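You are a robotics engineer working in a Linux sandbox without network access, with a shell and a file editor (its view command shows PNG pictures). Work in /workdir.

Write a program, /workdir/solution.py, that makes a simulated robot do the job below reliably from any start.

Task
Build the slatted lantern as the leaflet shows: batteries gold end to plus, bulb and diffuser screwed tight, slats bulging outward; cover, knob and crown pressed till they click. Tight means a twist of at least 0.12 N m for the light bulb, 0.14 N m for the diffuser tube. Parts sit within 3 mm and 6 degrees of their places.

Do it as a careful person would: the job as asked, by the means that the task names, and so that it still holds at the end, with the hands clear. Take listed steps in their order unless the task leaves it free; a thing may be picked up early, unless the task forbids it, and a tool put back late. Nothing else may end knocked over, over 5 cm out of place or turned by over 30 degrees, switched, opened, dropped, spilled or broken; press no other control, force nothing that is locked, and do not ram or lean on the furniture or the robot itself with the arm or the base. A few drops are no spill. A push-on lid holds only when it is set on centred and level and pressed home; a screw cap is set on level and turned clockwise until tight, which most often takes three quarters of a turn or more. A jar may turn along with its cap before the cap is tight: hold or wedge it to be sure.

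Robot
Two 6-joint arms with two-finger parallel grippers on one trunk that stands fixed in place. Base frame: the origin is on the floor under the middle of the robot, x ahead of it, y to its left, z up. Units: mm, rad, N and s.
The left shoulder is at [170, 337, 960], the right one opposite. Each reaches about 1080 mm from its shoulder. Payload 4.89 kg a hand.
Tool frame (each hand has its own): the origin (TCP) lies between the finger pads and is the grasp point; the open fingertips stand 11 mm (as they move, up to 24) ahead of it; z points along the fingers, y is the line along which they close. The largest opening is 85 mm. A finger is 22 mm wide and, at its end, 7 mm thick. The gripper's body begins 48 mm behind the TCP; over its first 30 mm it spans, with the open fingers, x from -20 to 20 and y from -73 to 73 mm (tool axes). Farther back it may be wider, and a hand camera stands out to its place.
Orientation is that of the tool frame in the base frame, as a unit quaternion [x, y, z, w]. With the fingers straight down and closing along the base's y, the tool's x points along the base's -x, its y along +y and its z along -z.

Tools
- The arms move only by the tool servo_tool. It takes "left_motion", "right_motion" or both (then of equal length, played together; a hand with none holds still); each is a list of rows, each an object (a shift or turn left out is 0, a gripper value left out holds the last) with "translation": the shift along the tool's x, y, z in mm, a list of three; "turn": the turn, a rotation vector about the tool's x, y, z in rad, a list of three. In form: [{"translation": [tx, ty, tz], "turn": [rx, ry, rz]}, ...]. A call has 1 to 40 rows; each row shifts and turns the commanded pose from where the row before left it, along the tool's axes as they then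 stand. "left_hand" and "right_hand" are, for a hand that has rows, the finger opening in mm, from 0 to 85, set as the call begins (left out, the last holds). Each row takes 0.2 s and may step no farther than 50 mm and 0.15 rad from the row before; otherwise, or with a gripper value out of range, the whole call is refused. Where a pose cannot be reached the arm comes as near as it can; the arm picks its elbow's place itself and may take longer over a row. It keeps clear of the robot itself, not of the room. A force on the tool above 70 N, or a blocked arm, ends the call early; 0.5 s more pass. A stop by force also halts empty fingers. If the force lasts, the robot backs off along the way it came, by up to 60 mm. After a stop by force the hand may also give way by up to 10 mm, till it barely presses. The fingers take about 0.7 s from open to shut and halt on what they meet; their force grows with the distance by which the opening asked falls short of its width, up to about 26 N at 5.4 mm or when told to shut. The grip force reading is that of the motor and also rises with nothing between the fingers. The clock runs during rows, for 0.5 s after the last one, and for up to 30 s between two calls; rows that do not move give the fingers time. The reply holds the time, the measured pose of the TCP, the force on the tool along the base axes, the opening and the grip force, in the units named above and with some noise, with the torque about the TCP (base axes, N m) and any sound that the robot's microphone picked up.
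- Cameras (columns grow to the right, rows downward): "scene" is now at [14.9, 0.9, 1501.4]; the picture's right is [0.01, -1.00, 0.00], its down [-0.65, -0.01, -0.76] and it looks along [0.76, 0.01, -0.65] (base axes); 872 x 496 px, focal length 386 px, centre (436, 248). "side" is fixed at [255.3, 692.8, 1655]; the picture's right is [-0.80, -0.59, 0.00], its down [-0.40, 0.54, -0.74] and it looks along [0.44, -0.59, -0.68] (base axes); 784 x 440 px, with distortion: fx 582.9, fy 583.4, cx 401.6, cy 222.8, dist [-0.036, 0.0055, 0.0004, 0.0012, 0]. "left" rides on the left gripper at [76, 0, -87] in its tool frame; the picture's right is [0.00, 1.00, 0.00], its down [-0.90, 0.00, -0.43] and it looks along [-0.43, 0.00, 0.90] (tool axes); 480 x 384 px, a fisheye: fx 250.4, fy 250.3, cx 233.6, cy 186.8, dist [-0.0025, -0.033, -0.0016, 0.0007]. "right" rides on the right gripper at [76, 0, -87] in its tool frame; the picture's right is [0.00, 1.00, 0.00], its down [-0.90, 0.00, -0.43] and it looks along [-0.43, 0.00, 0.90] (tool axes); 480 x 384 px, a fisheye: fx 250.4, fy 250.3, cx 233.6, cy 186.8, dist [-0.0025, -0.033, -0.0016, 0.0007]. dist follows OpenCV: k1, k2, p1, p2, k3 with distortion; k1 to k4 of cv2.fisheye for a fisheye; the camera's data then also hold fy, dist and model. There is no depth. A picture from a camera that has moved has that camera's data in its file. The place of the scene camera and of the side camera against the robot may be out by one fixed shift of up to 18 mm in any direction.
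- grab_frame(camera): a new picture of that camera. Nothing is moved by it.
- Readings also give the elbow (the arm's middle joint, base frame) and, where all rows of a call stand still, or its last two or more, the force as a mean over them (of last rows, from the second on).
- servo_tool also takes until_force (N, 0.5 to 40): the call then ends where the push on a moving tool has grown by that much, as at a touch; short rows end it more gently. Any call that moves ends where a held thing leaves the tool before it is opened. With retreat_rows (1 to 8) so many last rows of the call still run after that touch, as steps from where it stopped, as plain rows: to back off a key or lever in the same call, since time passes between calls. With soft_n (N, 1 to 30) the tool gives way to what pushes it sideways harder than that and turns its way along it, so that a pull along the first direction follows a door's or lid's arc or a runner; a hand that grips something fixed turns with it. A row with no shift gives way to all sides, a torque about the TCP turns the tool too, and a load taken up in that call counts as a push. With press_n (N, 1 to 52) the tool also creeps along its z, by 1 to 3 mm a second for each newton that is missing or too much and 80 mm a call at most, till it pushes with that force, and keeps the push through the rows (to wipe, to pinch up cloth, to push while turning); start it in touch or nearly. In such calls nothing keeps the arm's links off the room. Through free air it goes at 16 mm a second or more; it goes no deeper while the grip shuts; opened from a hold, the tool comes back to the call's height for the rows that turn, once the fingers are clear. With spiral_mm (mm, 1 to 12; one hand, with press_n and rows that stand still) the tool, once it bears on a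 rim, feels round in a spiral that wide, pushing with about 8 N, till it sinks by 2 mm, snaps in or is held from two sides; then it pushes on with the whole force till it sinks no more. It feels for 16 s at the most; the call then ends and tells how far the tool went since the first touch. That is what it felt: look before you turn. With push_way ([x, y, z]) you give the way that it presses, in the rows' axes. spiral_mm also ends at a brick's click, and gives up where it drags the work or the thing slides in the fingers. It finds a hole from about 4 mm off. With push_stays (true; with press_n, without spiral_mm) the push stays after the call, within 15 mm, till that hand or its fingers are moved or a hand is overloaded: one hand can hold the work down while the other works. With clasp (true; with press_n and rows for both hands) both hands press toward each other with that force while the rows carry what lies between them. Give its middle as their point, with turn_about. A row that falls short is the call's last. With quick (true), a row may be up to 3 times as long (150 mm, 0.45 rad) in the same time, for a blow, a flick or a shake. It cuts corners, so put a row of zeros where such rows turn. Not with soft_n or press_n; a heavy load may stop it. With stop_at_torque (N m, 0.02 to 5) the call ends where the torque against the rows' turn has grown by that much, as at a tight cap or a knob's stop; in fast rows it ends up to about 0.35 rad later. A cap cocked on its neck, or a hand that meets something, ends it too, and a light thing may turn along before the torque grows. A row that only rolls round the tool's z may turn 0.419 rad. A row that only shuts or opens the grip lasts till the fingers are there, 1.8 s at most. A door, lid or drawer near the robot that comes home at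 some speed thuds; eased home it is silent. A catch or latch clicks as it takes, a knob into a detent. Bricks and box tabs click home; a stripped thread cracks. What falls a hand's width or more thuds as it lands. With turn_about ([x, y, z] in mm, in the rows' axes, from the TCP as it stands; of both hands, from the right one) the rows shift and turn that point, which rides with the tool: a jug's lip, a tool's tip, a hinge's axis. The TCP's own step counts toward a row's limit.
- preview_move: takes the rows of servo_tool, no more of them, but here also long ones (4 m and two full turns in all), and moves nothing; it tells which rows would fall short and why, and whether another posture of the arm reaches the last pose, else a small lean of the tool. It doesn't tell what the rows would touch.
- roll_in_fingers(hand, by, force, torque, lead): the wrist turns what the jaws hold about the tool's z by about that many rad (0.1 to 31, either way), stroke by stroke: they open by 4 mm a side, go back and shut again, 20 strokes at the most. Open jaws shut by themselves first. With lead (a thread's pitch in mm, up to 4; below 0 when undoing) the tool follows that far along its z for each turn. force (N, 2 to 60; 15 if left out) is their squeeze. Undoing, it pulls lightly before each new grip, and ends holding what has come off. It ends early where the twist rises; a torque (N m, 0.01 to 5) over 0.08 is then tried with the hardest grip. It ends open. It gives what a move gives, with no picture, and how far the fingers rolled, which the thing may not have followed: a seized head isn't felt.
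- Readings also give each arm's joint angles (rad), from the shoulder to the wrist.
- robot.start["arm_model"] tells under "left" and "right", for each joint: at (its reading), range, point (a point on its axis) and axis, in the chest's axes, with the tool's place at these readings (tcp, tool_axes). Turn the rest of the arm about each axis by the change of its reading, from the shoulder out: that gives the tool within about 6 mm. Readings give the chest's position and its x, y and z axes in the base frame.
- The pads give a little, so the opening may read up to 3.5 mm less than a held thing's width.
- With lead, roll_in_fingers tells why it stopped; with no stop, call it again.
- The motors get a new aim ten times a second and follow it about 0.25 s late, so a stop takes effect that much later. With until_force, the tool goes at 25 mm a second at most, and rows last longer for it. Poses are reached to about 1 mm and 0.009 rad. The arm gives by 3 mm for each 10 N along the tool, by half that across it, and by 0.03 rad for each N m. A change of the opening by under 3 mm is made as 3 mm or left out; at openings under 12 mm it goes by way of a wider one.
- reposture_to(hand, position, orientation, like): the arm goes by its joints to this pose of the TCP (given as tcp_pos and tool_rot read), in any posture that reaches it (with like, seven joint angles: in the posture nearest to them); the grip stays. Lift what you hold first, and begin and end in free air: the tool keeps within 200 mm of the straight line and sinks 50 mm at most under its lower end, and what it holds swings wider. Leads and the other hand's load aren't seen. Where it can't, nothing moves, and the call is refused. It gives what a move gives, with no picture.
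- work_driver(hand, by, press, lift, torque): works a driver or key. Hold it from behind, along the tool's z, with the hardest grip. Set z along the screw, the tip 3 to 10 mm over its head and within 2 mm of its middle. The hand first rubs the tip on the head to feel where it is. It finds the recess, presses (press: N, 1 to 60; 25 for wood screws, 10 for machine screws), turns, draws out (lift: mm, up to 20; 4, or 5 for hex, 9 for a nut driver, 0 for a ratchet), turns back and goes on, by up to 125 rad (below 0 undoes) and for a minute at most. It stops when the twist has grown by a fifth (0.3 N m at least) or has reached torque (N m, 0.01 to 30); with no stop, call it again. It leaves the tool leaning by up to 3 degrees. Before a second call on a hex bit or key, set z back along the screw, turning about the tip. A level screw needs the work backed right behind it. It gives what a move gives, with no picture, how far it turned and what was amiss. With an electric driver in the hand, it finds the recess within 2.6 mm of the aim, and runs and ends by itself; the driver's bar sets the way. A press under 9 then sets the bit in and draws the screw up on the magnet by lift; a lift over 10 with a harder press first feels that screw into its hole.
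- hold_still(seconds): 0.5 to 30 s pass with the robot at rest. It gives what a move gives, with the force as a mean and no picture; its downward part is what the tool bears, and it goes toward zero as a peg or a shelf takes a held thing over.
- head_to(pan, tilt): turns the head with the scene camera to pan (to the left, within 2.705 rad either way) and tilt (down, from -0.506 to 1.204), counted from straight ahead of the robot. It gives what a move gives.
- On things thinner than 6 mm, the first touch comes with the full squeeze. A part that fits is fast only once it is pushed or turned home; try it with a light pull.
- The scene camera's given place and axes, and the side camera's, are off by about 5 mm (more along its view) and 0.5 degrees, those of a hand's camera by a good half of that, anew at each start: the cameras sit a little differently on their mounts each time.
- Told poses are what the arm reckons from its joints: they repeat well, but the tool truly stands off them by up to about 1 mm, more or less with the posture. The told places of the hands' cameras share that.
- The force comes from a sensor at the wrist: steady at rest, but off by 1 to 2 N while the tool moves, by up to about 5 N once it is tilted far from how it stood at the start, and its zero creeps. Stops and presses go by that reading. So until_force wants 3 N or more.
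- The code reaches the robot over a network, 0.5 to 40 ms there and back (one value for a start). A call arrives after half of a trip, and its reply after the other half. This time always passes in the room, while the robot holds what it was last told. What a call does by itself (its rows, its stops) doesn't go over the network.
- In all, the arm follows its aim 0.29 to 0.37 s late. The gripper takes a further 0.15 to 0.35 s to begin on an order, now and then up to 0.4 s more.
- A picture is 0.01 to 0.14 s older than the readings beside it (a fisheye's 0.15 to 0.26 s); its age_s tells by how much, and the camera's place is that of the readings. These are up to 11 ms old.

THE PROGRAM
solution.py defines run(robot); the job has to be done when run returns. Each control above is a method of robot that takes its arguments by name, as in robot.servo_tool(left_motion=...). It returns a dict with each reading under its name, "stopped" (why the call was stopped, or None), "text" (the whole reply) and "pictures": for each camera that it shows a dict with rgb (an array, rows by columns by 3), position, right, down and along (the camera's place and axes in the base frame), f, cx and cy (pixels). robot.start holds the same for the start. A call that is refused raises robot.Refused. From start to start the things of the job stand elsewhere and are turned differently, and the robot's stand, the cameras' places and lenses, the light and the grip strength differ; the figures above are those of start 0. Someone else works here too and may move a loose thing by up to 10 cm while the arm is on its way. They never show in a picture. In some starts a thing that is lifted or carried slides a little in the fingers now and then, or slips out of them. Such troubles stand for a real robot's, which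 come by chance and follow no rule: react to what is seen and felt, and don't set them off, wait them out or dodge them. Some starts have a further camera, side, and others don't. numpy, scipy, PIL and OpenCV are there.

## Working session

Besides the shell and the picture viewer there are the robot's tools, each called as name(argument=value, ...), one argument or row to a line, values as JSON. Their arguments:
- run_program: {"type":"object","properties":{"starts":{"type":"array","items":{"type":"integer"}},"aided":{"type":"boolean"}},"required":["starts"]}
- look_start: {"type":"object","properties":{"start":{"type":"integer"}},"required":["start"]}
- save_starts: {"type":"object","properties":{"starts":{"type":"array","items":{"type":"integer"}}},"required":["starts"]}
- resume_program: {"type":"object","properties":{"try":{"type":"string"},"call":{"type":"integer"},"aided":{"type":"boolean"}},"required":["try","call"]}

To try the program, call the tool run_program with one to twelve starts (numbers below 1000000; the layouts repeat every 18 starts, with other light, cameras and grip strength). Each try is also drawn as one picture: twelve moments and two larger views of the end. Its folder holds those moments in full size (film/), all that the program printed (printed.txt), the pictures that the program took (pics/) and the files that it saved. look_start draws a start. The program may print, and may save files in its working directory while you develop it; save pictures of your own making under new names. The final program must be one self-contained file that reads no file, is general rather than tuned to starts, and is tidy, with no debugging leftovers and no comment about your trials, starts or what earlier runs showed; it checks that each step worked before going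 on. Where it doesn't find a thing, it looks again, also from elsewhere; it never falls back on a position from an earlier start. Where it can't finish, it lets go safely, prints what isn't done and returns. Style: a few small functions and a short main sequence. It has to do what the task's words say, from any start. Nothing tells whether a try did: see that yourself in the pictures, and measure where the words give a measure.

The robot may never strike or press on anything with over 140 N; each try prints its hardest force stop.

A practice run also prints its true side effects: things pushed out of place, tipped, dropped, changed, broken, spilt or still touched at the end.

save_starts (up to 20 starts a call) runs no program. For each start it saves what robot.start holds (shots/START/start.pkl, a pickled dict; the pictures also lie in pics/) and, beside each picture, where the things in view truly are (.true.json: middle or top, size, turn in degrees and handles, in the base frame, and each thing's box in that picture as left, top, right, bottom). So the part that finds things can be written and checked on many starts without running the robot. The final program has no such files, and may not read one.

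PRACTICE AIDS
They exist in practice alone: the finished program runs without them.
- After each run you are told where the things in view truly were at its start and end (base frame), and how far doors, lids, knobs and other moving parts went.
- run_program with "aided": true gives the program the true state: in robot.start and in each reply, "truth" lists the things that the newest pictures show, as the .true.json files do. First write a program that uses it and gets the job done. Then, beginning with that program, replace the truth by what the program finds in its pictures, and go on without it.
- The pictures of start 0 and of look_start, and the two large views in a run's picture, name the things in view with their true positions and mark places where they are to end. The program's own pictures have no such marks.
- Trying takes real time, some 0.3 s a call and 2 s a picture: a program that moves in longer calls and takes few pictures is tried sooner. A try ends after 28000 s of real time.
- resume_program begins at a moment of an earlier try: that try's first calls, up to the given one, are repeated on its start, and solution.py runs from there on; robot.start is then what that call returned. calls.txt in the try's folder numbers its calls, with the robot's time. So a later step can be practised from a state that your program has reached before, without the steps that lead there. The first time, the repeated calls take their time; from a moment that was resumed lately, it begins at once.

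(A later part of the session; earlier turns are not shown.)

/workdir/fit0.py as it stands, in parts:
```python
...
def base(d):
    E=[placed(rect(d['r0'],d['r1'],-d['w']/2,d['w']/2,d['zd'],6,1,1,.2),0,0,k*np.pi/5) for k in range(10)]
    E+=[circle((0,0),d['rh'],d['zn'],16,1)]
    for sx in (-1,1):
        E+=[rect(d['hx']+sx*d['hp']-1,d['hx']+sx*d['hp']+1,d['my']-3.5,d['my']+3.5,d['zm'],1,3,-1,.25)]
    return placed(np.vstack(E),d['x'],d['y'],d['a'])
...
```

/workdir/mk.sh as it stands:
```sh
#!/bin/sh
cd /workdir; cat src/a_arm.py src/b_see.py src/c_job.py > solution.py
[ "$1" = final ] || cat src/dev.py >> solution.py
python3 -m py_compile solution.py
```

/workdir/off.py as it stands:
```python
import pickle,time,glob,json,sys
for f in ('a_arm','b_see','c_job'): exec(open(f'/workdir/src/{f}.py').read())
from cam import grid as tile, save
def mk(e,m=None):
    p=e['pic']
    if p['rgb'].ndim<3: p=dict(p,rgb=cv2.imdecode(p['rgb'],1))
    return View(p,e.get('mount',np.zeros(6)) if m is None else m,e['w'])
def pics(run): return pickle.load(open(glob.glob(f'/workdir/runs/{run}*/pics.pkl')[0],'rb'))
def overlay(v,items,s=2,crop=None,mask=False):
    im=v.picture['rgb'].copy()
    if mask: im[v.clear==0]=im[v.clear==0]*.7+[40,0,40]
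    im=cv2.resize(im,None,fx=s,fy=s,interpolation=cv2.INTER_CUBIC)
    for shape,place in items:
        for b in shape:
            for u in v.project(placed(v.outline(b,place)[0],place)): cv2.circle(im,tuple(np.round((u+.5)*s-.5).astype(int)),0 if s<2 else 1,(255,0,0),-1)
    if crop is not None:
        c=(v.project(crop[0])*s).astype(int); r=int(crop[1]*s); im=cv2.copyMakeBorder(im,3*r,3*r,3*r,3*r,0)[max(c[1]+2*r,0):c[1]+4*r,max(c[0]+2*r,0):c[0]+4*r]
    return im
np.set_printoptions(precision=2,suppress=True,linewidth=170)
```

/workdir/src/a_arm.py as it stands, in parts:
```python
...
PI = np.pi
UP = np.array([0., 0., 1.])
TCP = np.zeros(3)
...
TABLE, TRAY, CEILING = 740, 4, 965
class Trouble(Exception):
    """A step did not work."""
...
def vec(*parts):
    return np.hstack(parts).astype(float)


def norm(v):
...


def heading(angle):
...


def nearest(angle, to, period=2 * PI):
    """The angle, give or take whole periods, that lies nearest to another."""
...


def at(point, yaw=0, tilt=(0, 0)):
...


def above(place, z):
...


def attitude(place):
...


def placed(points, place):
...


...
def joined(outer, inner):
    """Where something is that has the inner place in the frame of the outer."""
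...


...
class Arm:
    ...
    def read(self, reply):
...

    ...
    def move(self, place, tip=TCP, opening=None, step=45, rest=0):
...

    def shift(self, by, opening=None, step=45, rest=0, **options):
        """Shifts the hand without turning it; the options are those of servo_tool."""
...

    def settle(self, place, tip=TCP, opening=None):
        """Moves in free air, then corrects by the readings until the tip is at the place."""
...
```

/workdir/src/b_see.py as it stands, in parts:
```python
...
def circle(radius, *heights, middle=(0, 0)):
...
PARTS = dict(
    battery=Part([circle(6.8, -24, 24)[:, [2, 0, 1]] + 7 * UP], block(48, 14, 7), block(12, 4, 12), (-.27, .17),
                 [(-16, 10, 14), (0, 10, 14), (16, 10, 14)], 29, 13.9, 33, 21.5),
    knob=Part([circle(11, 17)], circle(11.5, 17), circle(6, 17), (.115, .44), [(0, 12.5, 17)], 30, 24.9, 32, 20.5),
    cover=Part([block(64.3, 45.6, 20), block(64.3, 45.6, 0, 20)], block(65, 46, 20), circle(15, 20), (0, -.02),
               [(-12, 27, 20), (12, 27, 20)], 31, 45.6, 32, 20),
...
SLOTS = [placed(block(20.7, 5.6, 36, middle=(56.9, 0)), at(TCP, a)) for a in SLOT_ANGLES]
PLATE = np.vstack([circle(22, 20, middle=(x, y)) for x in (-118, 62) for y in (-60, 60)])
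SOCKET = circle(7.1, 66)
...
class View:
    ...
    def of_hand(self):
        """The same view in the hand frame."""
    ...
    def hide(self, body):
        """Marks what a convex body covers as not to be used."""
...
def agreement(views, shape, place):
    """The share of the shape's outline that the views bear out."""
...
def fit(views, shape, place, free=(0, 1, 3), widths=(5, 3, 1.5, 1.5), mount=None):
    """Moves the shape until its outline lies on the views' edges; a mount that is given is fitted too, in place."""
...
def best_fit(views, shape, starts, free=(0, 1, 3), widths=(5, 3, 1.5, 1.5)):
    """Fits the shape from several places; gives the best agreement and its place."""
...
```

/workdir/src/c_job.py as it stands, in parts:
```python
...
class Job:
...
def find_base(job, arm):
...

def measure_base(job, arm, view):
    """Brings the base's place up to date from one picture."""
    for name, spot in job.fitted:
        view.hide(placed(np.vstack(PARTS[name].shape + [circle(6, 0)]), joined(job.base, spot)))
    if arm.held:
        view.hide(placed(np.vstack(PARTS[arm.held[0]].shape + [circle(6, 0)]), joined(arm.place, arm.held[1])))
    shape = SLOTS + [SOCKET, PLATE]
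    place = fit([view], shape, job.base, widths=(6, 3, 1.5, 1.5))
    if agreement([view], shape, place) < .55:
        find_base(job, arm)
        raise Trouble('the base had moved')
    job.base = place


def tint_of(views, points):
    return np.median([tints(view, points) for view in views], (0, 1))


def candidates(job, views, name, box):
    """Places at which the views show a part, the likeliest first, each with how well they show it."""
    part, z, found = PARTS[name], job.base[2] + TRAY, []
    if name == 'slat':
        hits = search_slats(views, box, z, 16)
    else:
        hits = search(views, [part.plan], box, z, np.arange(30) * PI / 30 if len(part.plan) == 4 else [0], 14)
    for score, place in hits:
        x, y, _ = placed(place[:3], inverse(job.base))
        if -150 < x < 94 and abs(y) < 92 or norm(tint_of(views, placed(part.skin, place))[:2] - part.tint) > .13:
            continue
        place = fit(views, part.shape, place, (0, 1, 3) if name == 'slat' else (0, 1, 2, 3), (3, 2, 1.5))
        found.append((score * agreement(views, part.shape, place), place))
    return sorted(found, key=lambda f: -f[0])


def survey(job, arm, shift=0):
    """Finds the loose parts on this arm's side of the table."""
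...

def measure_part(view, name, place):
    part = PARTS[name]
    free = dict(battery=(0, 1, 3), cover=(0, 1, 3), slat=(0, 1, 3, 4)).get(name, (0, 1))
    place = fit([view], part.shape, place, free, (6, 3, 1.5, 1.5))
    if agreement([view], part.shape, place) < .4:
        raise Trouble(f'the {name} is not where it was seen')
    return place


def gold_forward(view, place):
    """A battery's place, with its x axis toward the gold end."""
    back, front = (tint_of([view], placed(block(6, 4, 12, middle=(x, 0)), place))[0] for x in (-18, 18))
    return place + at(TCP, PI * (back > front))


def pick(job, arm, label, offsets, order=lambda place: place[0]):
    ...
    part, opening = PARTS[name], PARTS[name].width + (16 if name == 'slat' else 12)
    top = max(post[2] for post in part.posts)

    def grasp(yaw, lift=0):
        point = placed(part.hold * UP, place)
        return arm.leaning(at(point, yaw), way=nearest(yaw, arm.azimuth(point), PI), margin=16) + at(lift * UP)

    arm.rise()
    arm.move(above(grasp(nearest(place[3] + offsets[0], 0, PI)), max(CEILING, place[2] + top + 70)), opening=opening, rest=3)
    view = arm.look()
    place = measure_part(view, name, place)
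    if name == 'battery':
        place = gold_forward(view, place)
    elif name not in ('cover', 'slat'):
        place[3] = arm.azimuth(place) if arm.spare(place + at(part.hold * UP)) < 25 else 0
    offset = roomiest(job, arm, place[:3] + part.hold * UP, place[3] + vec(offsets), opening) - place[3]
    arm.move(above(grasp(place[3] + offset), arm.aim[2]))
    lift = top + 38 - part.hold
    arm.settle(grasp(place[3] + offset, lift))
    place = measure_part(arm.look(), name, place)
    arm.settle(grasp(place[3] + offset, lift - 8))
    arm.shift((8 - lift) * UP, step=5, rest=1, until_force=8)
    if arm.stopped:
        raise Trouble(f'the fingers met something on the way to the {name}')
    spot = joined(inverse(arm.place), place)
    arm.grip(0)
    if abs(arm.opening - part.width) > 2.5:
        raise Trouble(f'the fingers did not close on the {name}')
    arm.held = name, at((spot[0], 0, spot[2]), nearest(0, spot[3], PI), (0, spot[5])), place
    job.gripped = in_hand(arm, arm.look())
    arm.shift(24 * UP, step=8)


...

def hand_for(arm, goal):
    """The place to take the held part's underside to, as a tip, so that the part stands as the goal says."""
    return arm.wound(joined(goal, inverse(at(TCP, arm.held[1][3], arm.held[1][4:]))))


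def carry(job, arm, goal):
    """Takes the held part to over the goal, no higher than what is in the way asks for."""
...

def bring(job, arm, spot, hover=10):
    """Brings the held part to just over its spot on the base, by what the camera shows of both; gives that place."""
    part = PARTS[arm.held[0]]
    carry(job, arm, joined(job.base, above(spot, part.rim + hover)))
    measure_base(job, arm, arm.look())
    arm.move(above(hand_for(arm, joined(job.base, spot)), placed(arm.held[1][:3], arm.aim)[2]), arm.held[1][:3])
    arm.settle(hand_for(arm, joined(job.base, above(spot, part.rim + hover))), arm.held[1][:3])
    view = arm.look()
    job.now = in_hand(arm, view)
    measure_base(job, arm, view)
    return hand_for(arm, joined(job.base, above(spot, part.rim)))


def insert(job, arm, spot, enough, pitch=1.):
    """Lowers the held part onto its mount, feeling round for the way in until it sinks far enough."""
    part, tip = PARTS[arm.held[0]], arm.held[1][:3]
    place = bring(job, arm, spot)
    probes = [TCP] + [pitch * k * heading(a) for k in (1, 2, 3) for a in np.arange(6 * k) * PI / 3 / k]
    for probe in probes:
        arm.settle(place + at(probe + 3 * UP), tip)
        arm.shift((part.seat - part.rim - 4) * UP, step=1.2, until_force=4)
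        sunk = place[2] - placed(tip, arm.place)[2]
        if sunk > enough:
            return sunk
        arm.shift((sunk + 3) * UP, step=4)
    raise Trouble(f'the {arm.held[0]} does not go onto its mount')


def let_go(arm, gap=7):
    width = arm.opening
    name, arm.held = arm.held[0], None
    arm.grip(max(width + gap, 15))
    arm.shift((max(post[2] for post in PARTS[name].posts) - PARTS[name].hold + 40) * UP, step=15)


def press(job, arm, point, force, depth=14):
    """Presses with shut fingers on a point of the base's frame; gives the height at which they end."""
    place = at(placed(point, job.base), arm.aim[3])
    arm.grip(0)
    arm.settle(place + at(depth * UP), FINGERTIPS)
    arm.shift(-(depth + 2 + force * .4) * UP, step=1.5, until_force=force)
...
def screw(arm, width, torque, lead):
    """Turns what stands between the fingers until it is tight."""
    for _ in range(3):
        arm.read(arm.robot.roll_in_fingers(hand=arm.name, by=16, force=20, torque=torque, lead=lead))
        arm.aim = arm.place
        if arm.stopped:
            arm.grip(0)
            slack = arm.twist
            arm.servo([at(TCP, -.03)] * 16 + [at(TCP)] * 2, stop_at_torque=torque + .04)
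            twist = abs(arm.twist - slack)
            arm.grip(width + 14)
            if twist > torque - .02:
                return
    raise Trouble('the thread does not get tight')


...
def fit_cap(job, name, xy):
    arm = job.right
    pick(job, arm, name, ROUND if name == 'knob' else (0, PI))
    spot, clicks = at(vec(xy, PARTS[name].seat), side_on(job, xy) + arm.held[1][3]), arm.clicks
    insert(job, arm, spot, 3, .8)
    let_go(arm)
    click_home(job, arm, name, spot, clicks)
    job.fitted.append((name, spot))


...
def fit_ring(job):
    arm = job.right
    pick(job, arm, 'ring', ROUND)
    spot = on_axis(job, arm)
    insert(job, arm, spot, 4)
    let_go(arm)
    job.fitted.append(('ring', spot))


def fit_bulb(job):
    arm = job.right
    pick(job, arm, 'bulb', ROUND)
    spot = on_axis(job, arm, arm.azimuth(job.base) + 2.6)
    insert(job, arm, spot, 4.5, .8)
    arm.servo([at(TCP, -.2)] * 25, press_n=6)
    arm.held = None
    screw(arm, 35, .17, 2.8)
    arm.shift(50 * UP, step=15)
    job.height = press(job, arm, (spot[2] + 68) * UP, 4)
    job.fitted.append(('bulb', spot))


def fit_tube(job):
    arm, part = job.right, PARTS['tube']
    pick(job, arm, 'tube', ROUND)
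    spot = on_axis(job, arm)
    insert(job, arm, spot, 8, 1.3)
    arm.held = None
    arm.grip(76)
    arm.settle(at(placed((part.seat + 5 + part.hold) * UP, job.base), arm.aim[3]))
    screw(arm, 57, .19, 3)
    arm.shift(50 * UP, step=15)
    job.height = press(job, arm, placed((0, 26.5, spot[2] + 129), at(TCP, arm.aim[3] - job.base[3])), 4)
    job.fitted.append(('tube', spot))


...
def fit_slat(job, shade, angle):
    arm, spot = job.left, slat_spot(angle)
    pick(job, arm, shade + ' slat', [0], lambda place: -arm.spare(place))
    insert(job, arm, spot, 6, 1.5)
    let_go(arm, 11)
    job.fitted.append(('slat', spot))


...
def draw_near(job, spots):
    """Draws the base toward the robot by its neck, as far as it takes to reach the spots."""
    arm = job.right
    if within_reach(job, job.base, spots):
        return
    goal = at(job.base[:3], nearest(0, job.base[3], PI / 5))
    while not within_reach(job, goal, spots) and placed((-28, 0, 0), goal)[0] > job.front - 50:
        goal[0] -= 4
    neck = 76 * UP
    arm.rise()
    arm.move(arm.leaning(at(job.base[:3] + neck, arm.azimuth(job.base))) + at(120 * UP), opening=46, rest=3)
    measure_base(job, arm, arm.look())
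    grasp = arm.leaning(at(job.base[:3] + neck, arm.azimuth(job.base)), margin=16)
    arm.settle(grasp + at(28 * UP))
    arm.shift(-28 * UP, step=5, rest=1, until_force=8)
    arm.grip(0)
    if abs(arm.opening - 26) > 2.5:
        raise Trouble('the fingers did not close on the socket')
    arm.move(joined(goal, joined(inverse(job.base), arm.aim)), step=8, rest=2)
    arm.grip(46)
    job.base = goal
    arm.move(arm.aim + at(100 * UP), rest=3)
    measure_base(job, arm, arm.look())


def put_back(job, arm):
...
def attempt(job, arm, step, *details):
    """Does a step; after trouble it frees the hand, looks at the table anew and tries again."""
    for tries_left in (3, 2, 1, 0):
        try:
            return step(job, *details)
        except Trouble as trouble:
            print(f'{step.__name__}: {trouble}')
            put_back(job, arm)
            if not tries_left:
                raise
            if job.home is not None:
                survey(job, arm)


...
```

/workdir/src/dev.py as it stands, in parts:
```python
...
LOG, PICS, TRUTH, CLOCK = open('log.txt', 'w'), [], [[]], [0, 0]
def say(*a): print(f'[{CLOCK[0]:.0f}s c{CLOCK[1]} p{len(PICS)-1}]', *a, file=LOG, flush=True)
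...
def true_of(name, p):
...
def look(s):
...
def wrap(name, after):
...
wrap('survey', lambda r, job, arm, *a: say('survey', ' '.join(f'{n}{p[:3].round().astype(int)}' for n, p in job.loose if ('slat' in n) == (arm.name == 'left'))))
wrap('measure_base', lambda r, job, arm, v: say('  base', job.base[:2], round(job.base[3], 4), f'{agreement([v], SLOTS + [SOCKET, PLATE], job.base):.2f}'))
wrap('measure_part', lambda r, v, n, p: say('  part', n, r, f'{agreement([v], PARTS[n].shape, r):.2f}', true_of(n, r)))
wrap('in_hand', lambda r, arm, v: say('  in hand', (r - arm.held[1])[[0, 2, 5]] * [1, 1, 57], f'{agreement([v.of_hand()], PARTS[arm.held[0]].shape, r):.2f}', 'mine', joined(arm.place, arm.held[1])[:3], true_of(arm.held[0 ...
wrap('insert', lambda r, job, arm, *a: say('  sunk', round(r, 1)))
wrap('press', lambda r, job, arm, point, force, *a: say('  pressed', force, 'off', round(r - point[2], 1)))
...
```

```bash
cd /workdir && python3 - <<'EOF'
p='src/c_job.py'; s=open(p).read()
def rep(a,b,new):
    global s
    i=s.index(a); j=s.index(b,i); s=s[:i]+new+s[j:]
rep('def measure_base(','def tint_of','''def measure_base(job, arm, view):
    """Brings the base's place up to date from one picture; tells whether the picture shows it."""
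    for name, spot in job.fitted:
        view.hide(placed(np.vstack(PARTS[name].shape + [circle(6, 0)]), joined(job.base, spot)))
    if arm.held:
        view.hide(placed(np.vstack(PARTS[arm.held[0]].shape + [circle(6, 0)]), joined(arm.place, arm.held[1])))
    starts = [job.base + at(TCP, turn) for turn in (0, -.06, -.12, .06)]
    share, place = best_fit([view], SLOTS + [SOCKET, PLATE], starts, widths=(6, 3, 1.5, 1.5))
    if share > .55:
        job.base = place
    return share > .55


''')
rep('        place = fit(views, part.shape, place, (0, 1, 3) if name','    return sorted(found','''        if name == 'slat':
            turned = joined(place, at((-10, 0, 0), PI))
            share, place = best_fit(views, part.shape, [place, turned], (0, 1, 3, 4), (4, 3, 2, 1.5))
        else:
            share, place = best_fit(views, part.shape, [place], (0, 1, 2, 3), (3, 2, 1.5))
        found.append((score * share, place))
''')
rep('def measure_part(','def gold_forward','''def measure_part(job, views, name, place):
    """The place of a loose part that is about at the place given."""
    shape, free, starts = PARTS[name].shape, (0, 1, 3) if name in ('battery', 'cover') else (0, 1), [place]
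    if name == 'slat':
        free, starts = (0, 1, 3, 4), [place + at(TCP, 0, (lean, 0)) for lean in (0, -.03, .03, -.06, .06)]
    else:
        starts = [above(place, job.base[2] + z) for z in ((TRAY, 0) if len(views) > 1 else (place[2] - job.base[2],))]
    place = best_fit(views, shape, starts, free, (6, 3, 1.5, 1.5))[1]
    if agreement(views[-1:], shape, place) < .45:
        raise Trouble(f'the {name} is not where it was seen')
    return place


''')
rep('''    arm.move(above(grasp(nearest(place[3] + offsets[0]''','''    if name == 'battery':''','''    over = above(grasp(nearest(place[3] + offsets[0], 0, PI)), max(CEILING, place[2] + top + 70))
    arm.move(over + at((0, 45 * np.sign(arm.root[1] - over[1]), 0)), opening=opening, rest=3)
    view = arm.look()
    place = measure_part(job, [view], name, place)
''')
s=s.replace("    place = measure_part(arm.look(), name, place)\n","    place = measure_part(job, [view, arm.look()], name, place)\n")
rep('''    job.gripped = in_hand''','def hand_for','''    arm.seen_at = seen_in_hand(arm, arm.look())
    arm.shift(24 * UP, step=8)


def seen_in_hand(arm, view, drops=(0,)):
    """The height in the hand frame at which the held part is seen."""
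    name, spot, _ = arm.held
    return best_fit([view.of_hand()], PARTS[name].shape, [spot - at(drop * UP) for drop in drops], (2,), (3, 1.5, 1.5))[1][2]


def follow_slide(arm, view):
    """Takes note of it if the held part has slid in the fingers."""
    slide = seen_in_hand(arm, view, range(-3, 28, 3)) - arm.seen_at
    if abs(slide) > 1.2:
        arm.held[1][2] += slide
        arm.seen_at += slide


''')
rep('def bring(','def let_go','''def bring(job, arm, spot, hover=10):
    """Brings the held part to just over its spot on the base, by what the camera shows of both; gives that place."""
    rim, tip = PARTS[arm.held[0]].rim, arm.held[1][:3]
    for _ in range(3):
        carry(job, arm, joined(job.base, above(spot, rim + hover)))
        view = arm.look()
        follow_slide(arm, view)
        if measure_base(job, arm, view):
            arm.move(above(hand_for(arm, joined(job.base, spot)), placed(tip, arm.aim)[2]), tip)
            arm.settle(hand_for(arm, joined(job.base, above(spot, rim + hover))), tip)
            view = arm.look()
            follow_slide(arm, view)
            if measure_base(job, arm, view):
                return hand_for(arm, joined(job.base, above(spot, rim)))
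        find_base(job, arm)
    raise Trouble('the base is not to be made out from close by')


def dip(arm, place, depth, force):
    """Lowers the held part gently from just over a place; gives the point that its underside gets to."""
    tip = arm.held[1][:3]
    arm.settle(place + at(2.5 * UP), tip)
    arm.shift(-(depth + 2.5) * UP, step=.5, until_force=force)
    return placed(tip, arm.place)


def insert(job, arm, spot, enough, pitch, force):
    """Lowers the held part onto its mount, feeling round for the way in; gives how far it sank."""
    part, place = PARTS[arm.held[0]], bring(job, arm, spot)
    for probe in [TCP] + [pitch * k * heading(a + k / 2) for k in (1, 2) for a in np.arange(6) * PI / 3]:
        point = place[:3] + probe
        for _ in range(3):
            point = dip(arm, at(vec(point[:2], place[2]), place[3], place[4:]), enough + 2, force)
            sunk = place[2] - point[2]
            if sunk > enough:
                arm.shift((part.seat - part.rim - 1 + sunk) * UP, step=1.2, until_force=4)
                return place[2] - placed(arm.held[1][:3], arm.place)[2]
            arm.shift((sunk + 2.5) * UP, step=4)
            if sunk < .9:
                break
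    raise Trouble(f'the {arm.held[0]} does not go onto its mount')


''')
s=s.replace("stop_at_torque=torque + .04","stop_at_torque=torque + .025").replace("screw(arm, 57, .19, 3)","screw(arm, 57, .17, 3)")
s=s.replace("insert(job, arm, spot, 3, .8)","insert(job, arm, spot, 3, .9, 7)").replace("insert(job, arm, spot, 4)\n","insert(job, arm, spot, 4, 1.2, 5)\n").replace("insert(job, arm, spot, 4.5, .8)","insert(job, arm, spot, 4, .9, 7)").replace("insert(job, arm, spot, 8, 1.3)","insert(job, arm, spot, 8, 1.3, 5)").replace("insert(job, arm, spot, 6, 1.5)","insert(job, arm, spot, 6, 1.8, 4)")
s=s.replace('''opening=46, rest=3)
    measure_base(job, arm, arm.look())
''','''opening=46, rest=3)
    if not measure_base(job, arm, arm.look()):
        raise Trouble('the base is not where it was seen')
''')
s=s.replace('''    arm.move(arm.aim + at(100 * UP), rest=3)
    measure_base(job, arm, arm.look())
''','''    arm.move(arm.aim + at(100 * UP), rest=3)
    if not measure_base(job, arm, arm.look()):
        find_base(job, arm)
''')
s=s.replace('''            if job.home is not None:
                survey(job, arm)''','''            if job.home is not None:
                find_base(job, arm)
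                survey(job, arm)''')
open(p,'w').write(s)
p='src/dev.py'; s=open(p).read()
rep("wrap('measure_base'","wrap('insert'",'''wrap('measure_base', lambda r, job, arm, v: say('  base', job.base[:2], round(job.base[3], 4), f'{agreement([v], SLOTS + [SOCKET, PLATE], job.base):.2f}', '' if r else 'LOST'))
wrap('find_base', lambda r, job, arm: say('find_base', job.base[:4]))
wrap('measure_part', lambda r, job, v, n, p: len(v) > 1 and say('  part', n, r[:5], f'{agreement(v[-1:], PARTS[n].shape, r):.2f}', true_of(n, r)))
def inhand(r, arm, v, *a):
    name, spot, _ = arm.held; h = v.of_hand(); T = [t for t in TRUTH[0] if name in t['name'].split()[-1]]; me = joined(arm.place, spot)
    t = min(T, key=lambda t: norm(vec(t['centre'][:2]) - me[:2])) if T else None
    mid = dict(slat=(-10.9, 0, 71.5), battery=(0, 0, 6), knob=(0, 0, 7.5), cover=(0, 0, 9), ring=(0, 0, 5)).get(name, TCP)
    say('  in hand', name, f'{r - spot[2]:.1f} a{agreement([h], PARTS[name].shape, above(spot, r)):.2f}', t and (attitude(arm.place).inv().apply(t['centre'] - placed(mid, me)).round(1), t['tilt']), 'SLIDE' * bool(a and abs(r - arm.seen_at) > 1.2))
wrap('seen_in_hand', inhand)
''')
open(p,'w').write(s)
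EOF
./mk.sh && python3 t7.py | cut -c1-250
```

```text
[755.77  -6.63 740.    -3.14   0.     0.  ] 0.5435912609100342
[('pale slat', array([754.3 , 232.1 , 744.  ,   0.08])), ('pale slat', array([849.62, 284.8 , 744.  ,   0.08])), ('pale slat', array([845.96, 329.01, 744.  ,   0.09])), ('pale slat', array([853.51, 240.91, 744.  ,   0.08])), ('pale slat', array([762.
[756.05  -6.19 740.    -3.14   0.     0.  ] 0.4876244068145752
[('battery', array([ 779.52, -363.73,  744.  ,    1.58])), ('battery', array([ 729.48, -363.95,  744.  ,    1.59])), ('knob', array([ 730.27, -179.94,  744.  ,    0.  ])), ('cover', array([ 735.3 , -267.63,  744.  ,    1.57])), ('ring', array([ 793.0
[ 587.3 -270.6 1017.7    0.     0.     0. ] 19 4.71238898038469
[773.75  -5.47 740.     0.04   0.     0.  ] 0.48973631858825684
[('pale slat', array([778.13, 272.46, 744.  ,  -0.09])), ('pale slat', array([781.57, 316.14, 744.  ,  -0.11])), ('pale slat', array([773.79, 228.68, 744.  ,  -0.07])), ('pale slat', array([673.69, 238.32, 744.  ,  -0.09])), ('pale slat', array([666.
[773.72  -4.19 740.     0.04   0.     0.  ] 0.48268651962280273
[('battery', array([ 679.37, -364.36,  744.  ,    1.57])), ('battery', array([ 629.58, -364.16,  744.  ,    1.57])), ('knob', array([ 630.49, -179.95,  744.  ,   -0.  ])), ('cover', array([ 624.36, -245.98,  744.  ,    1.61])), ('ring', array([ 693.2
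[ 577.4 -221.3  993.1    0.     0.     0. ] 19 1.5707963267948966
```

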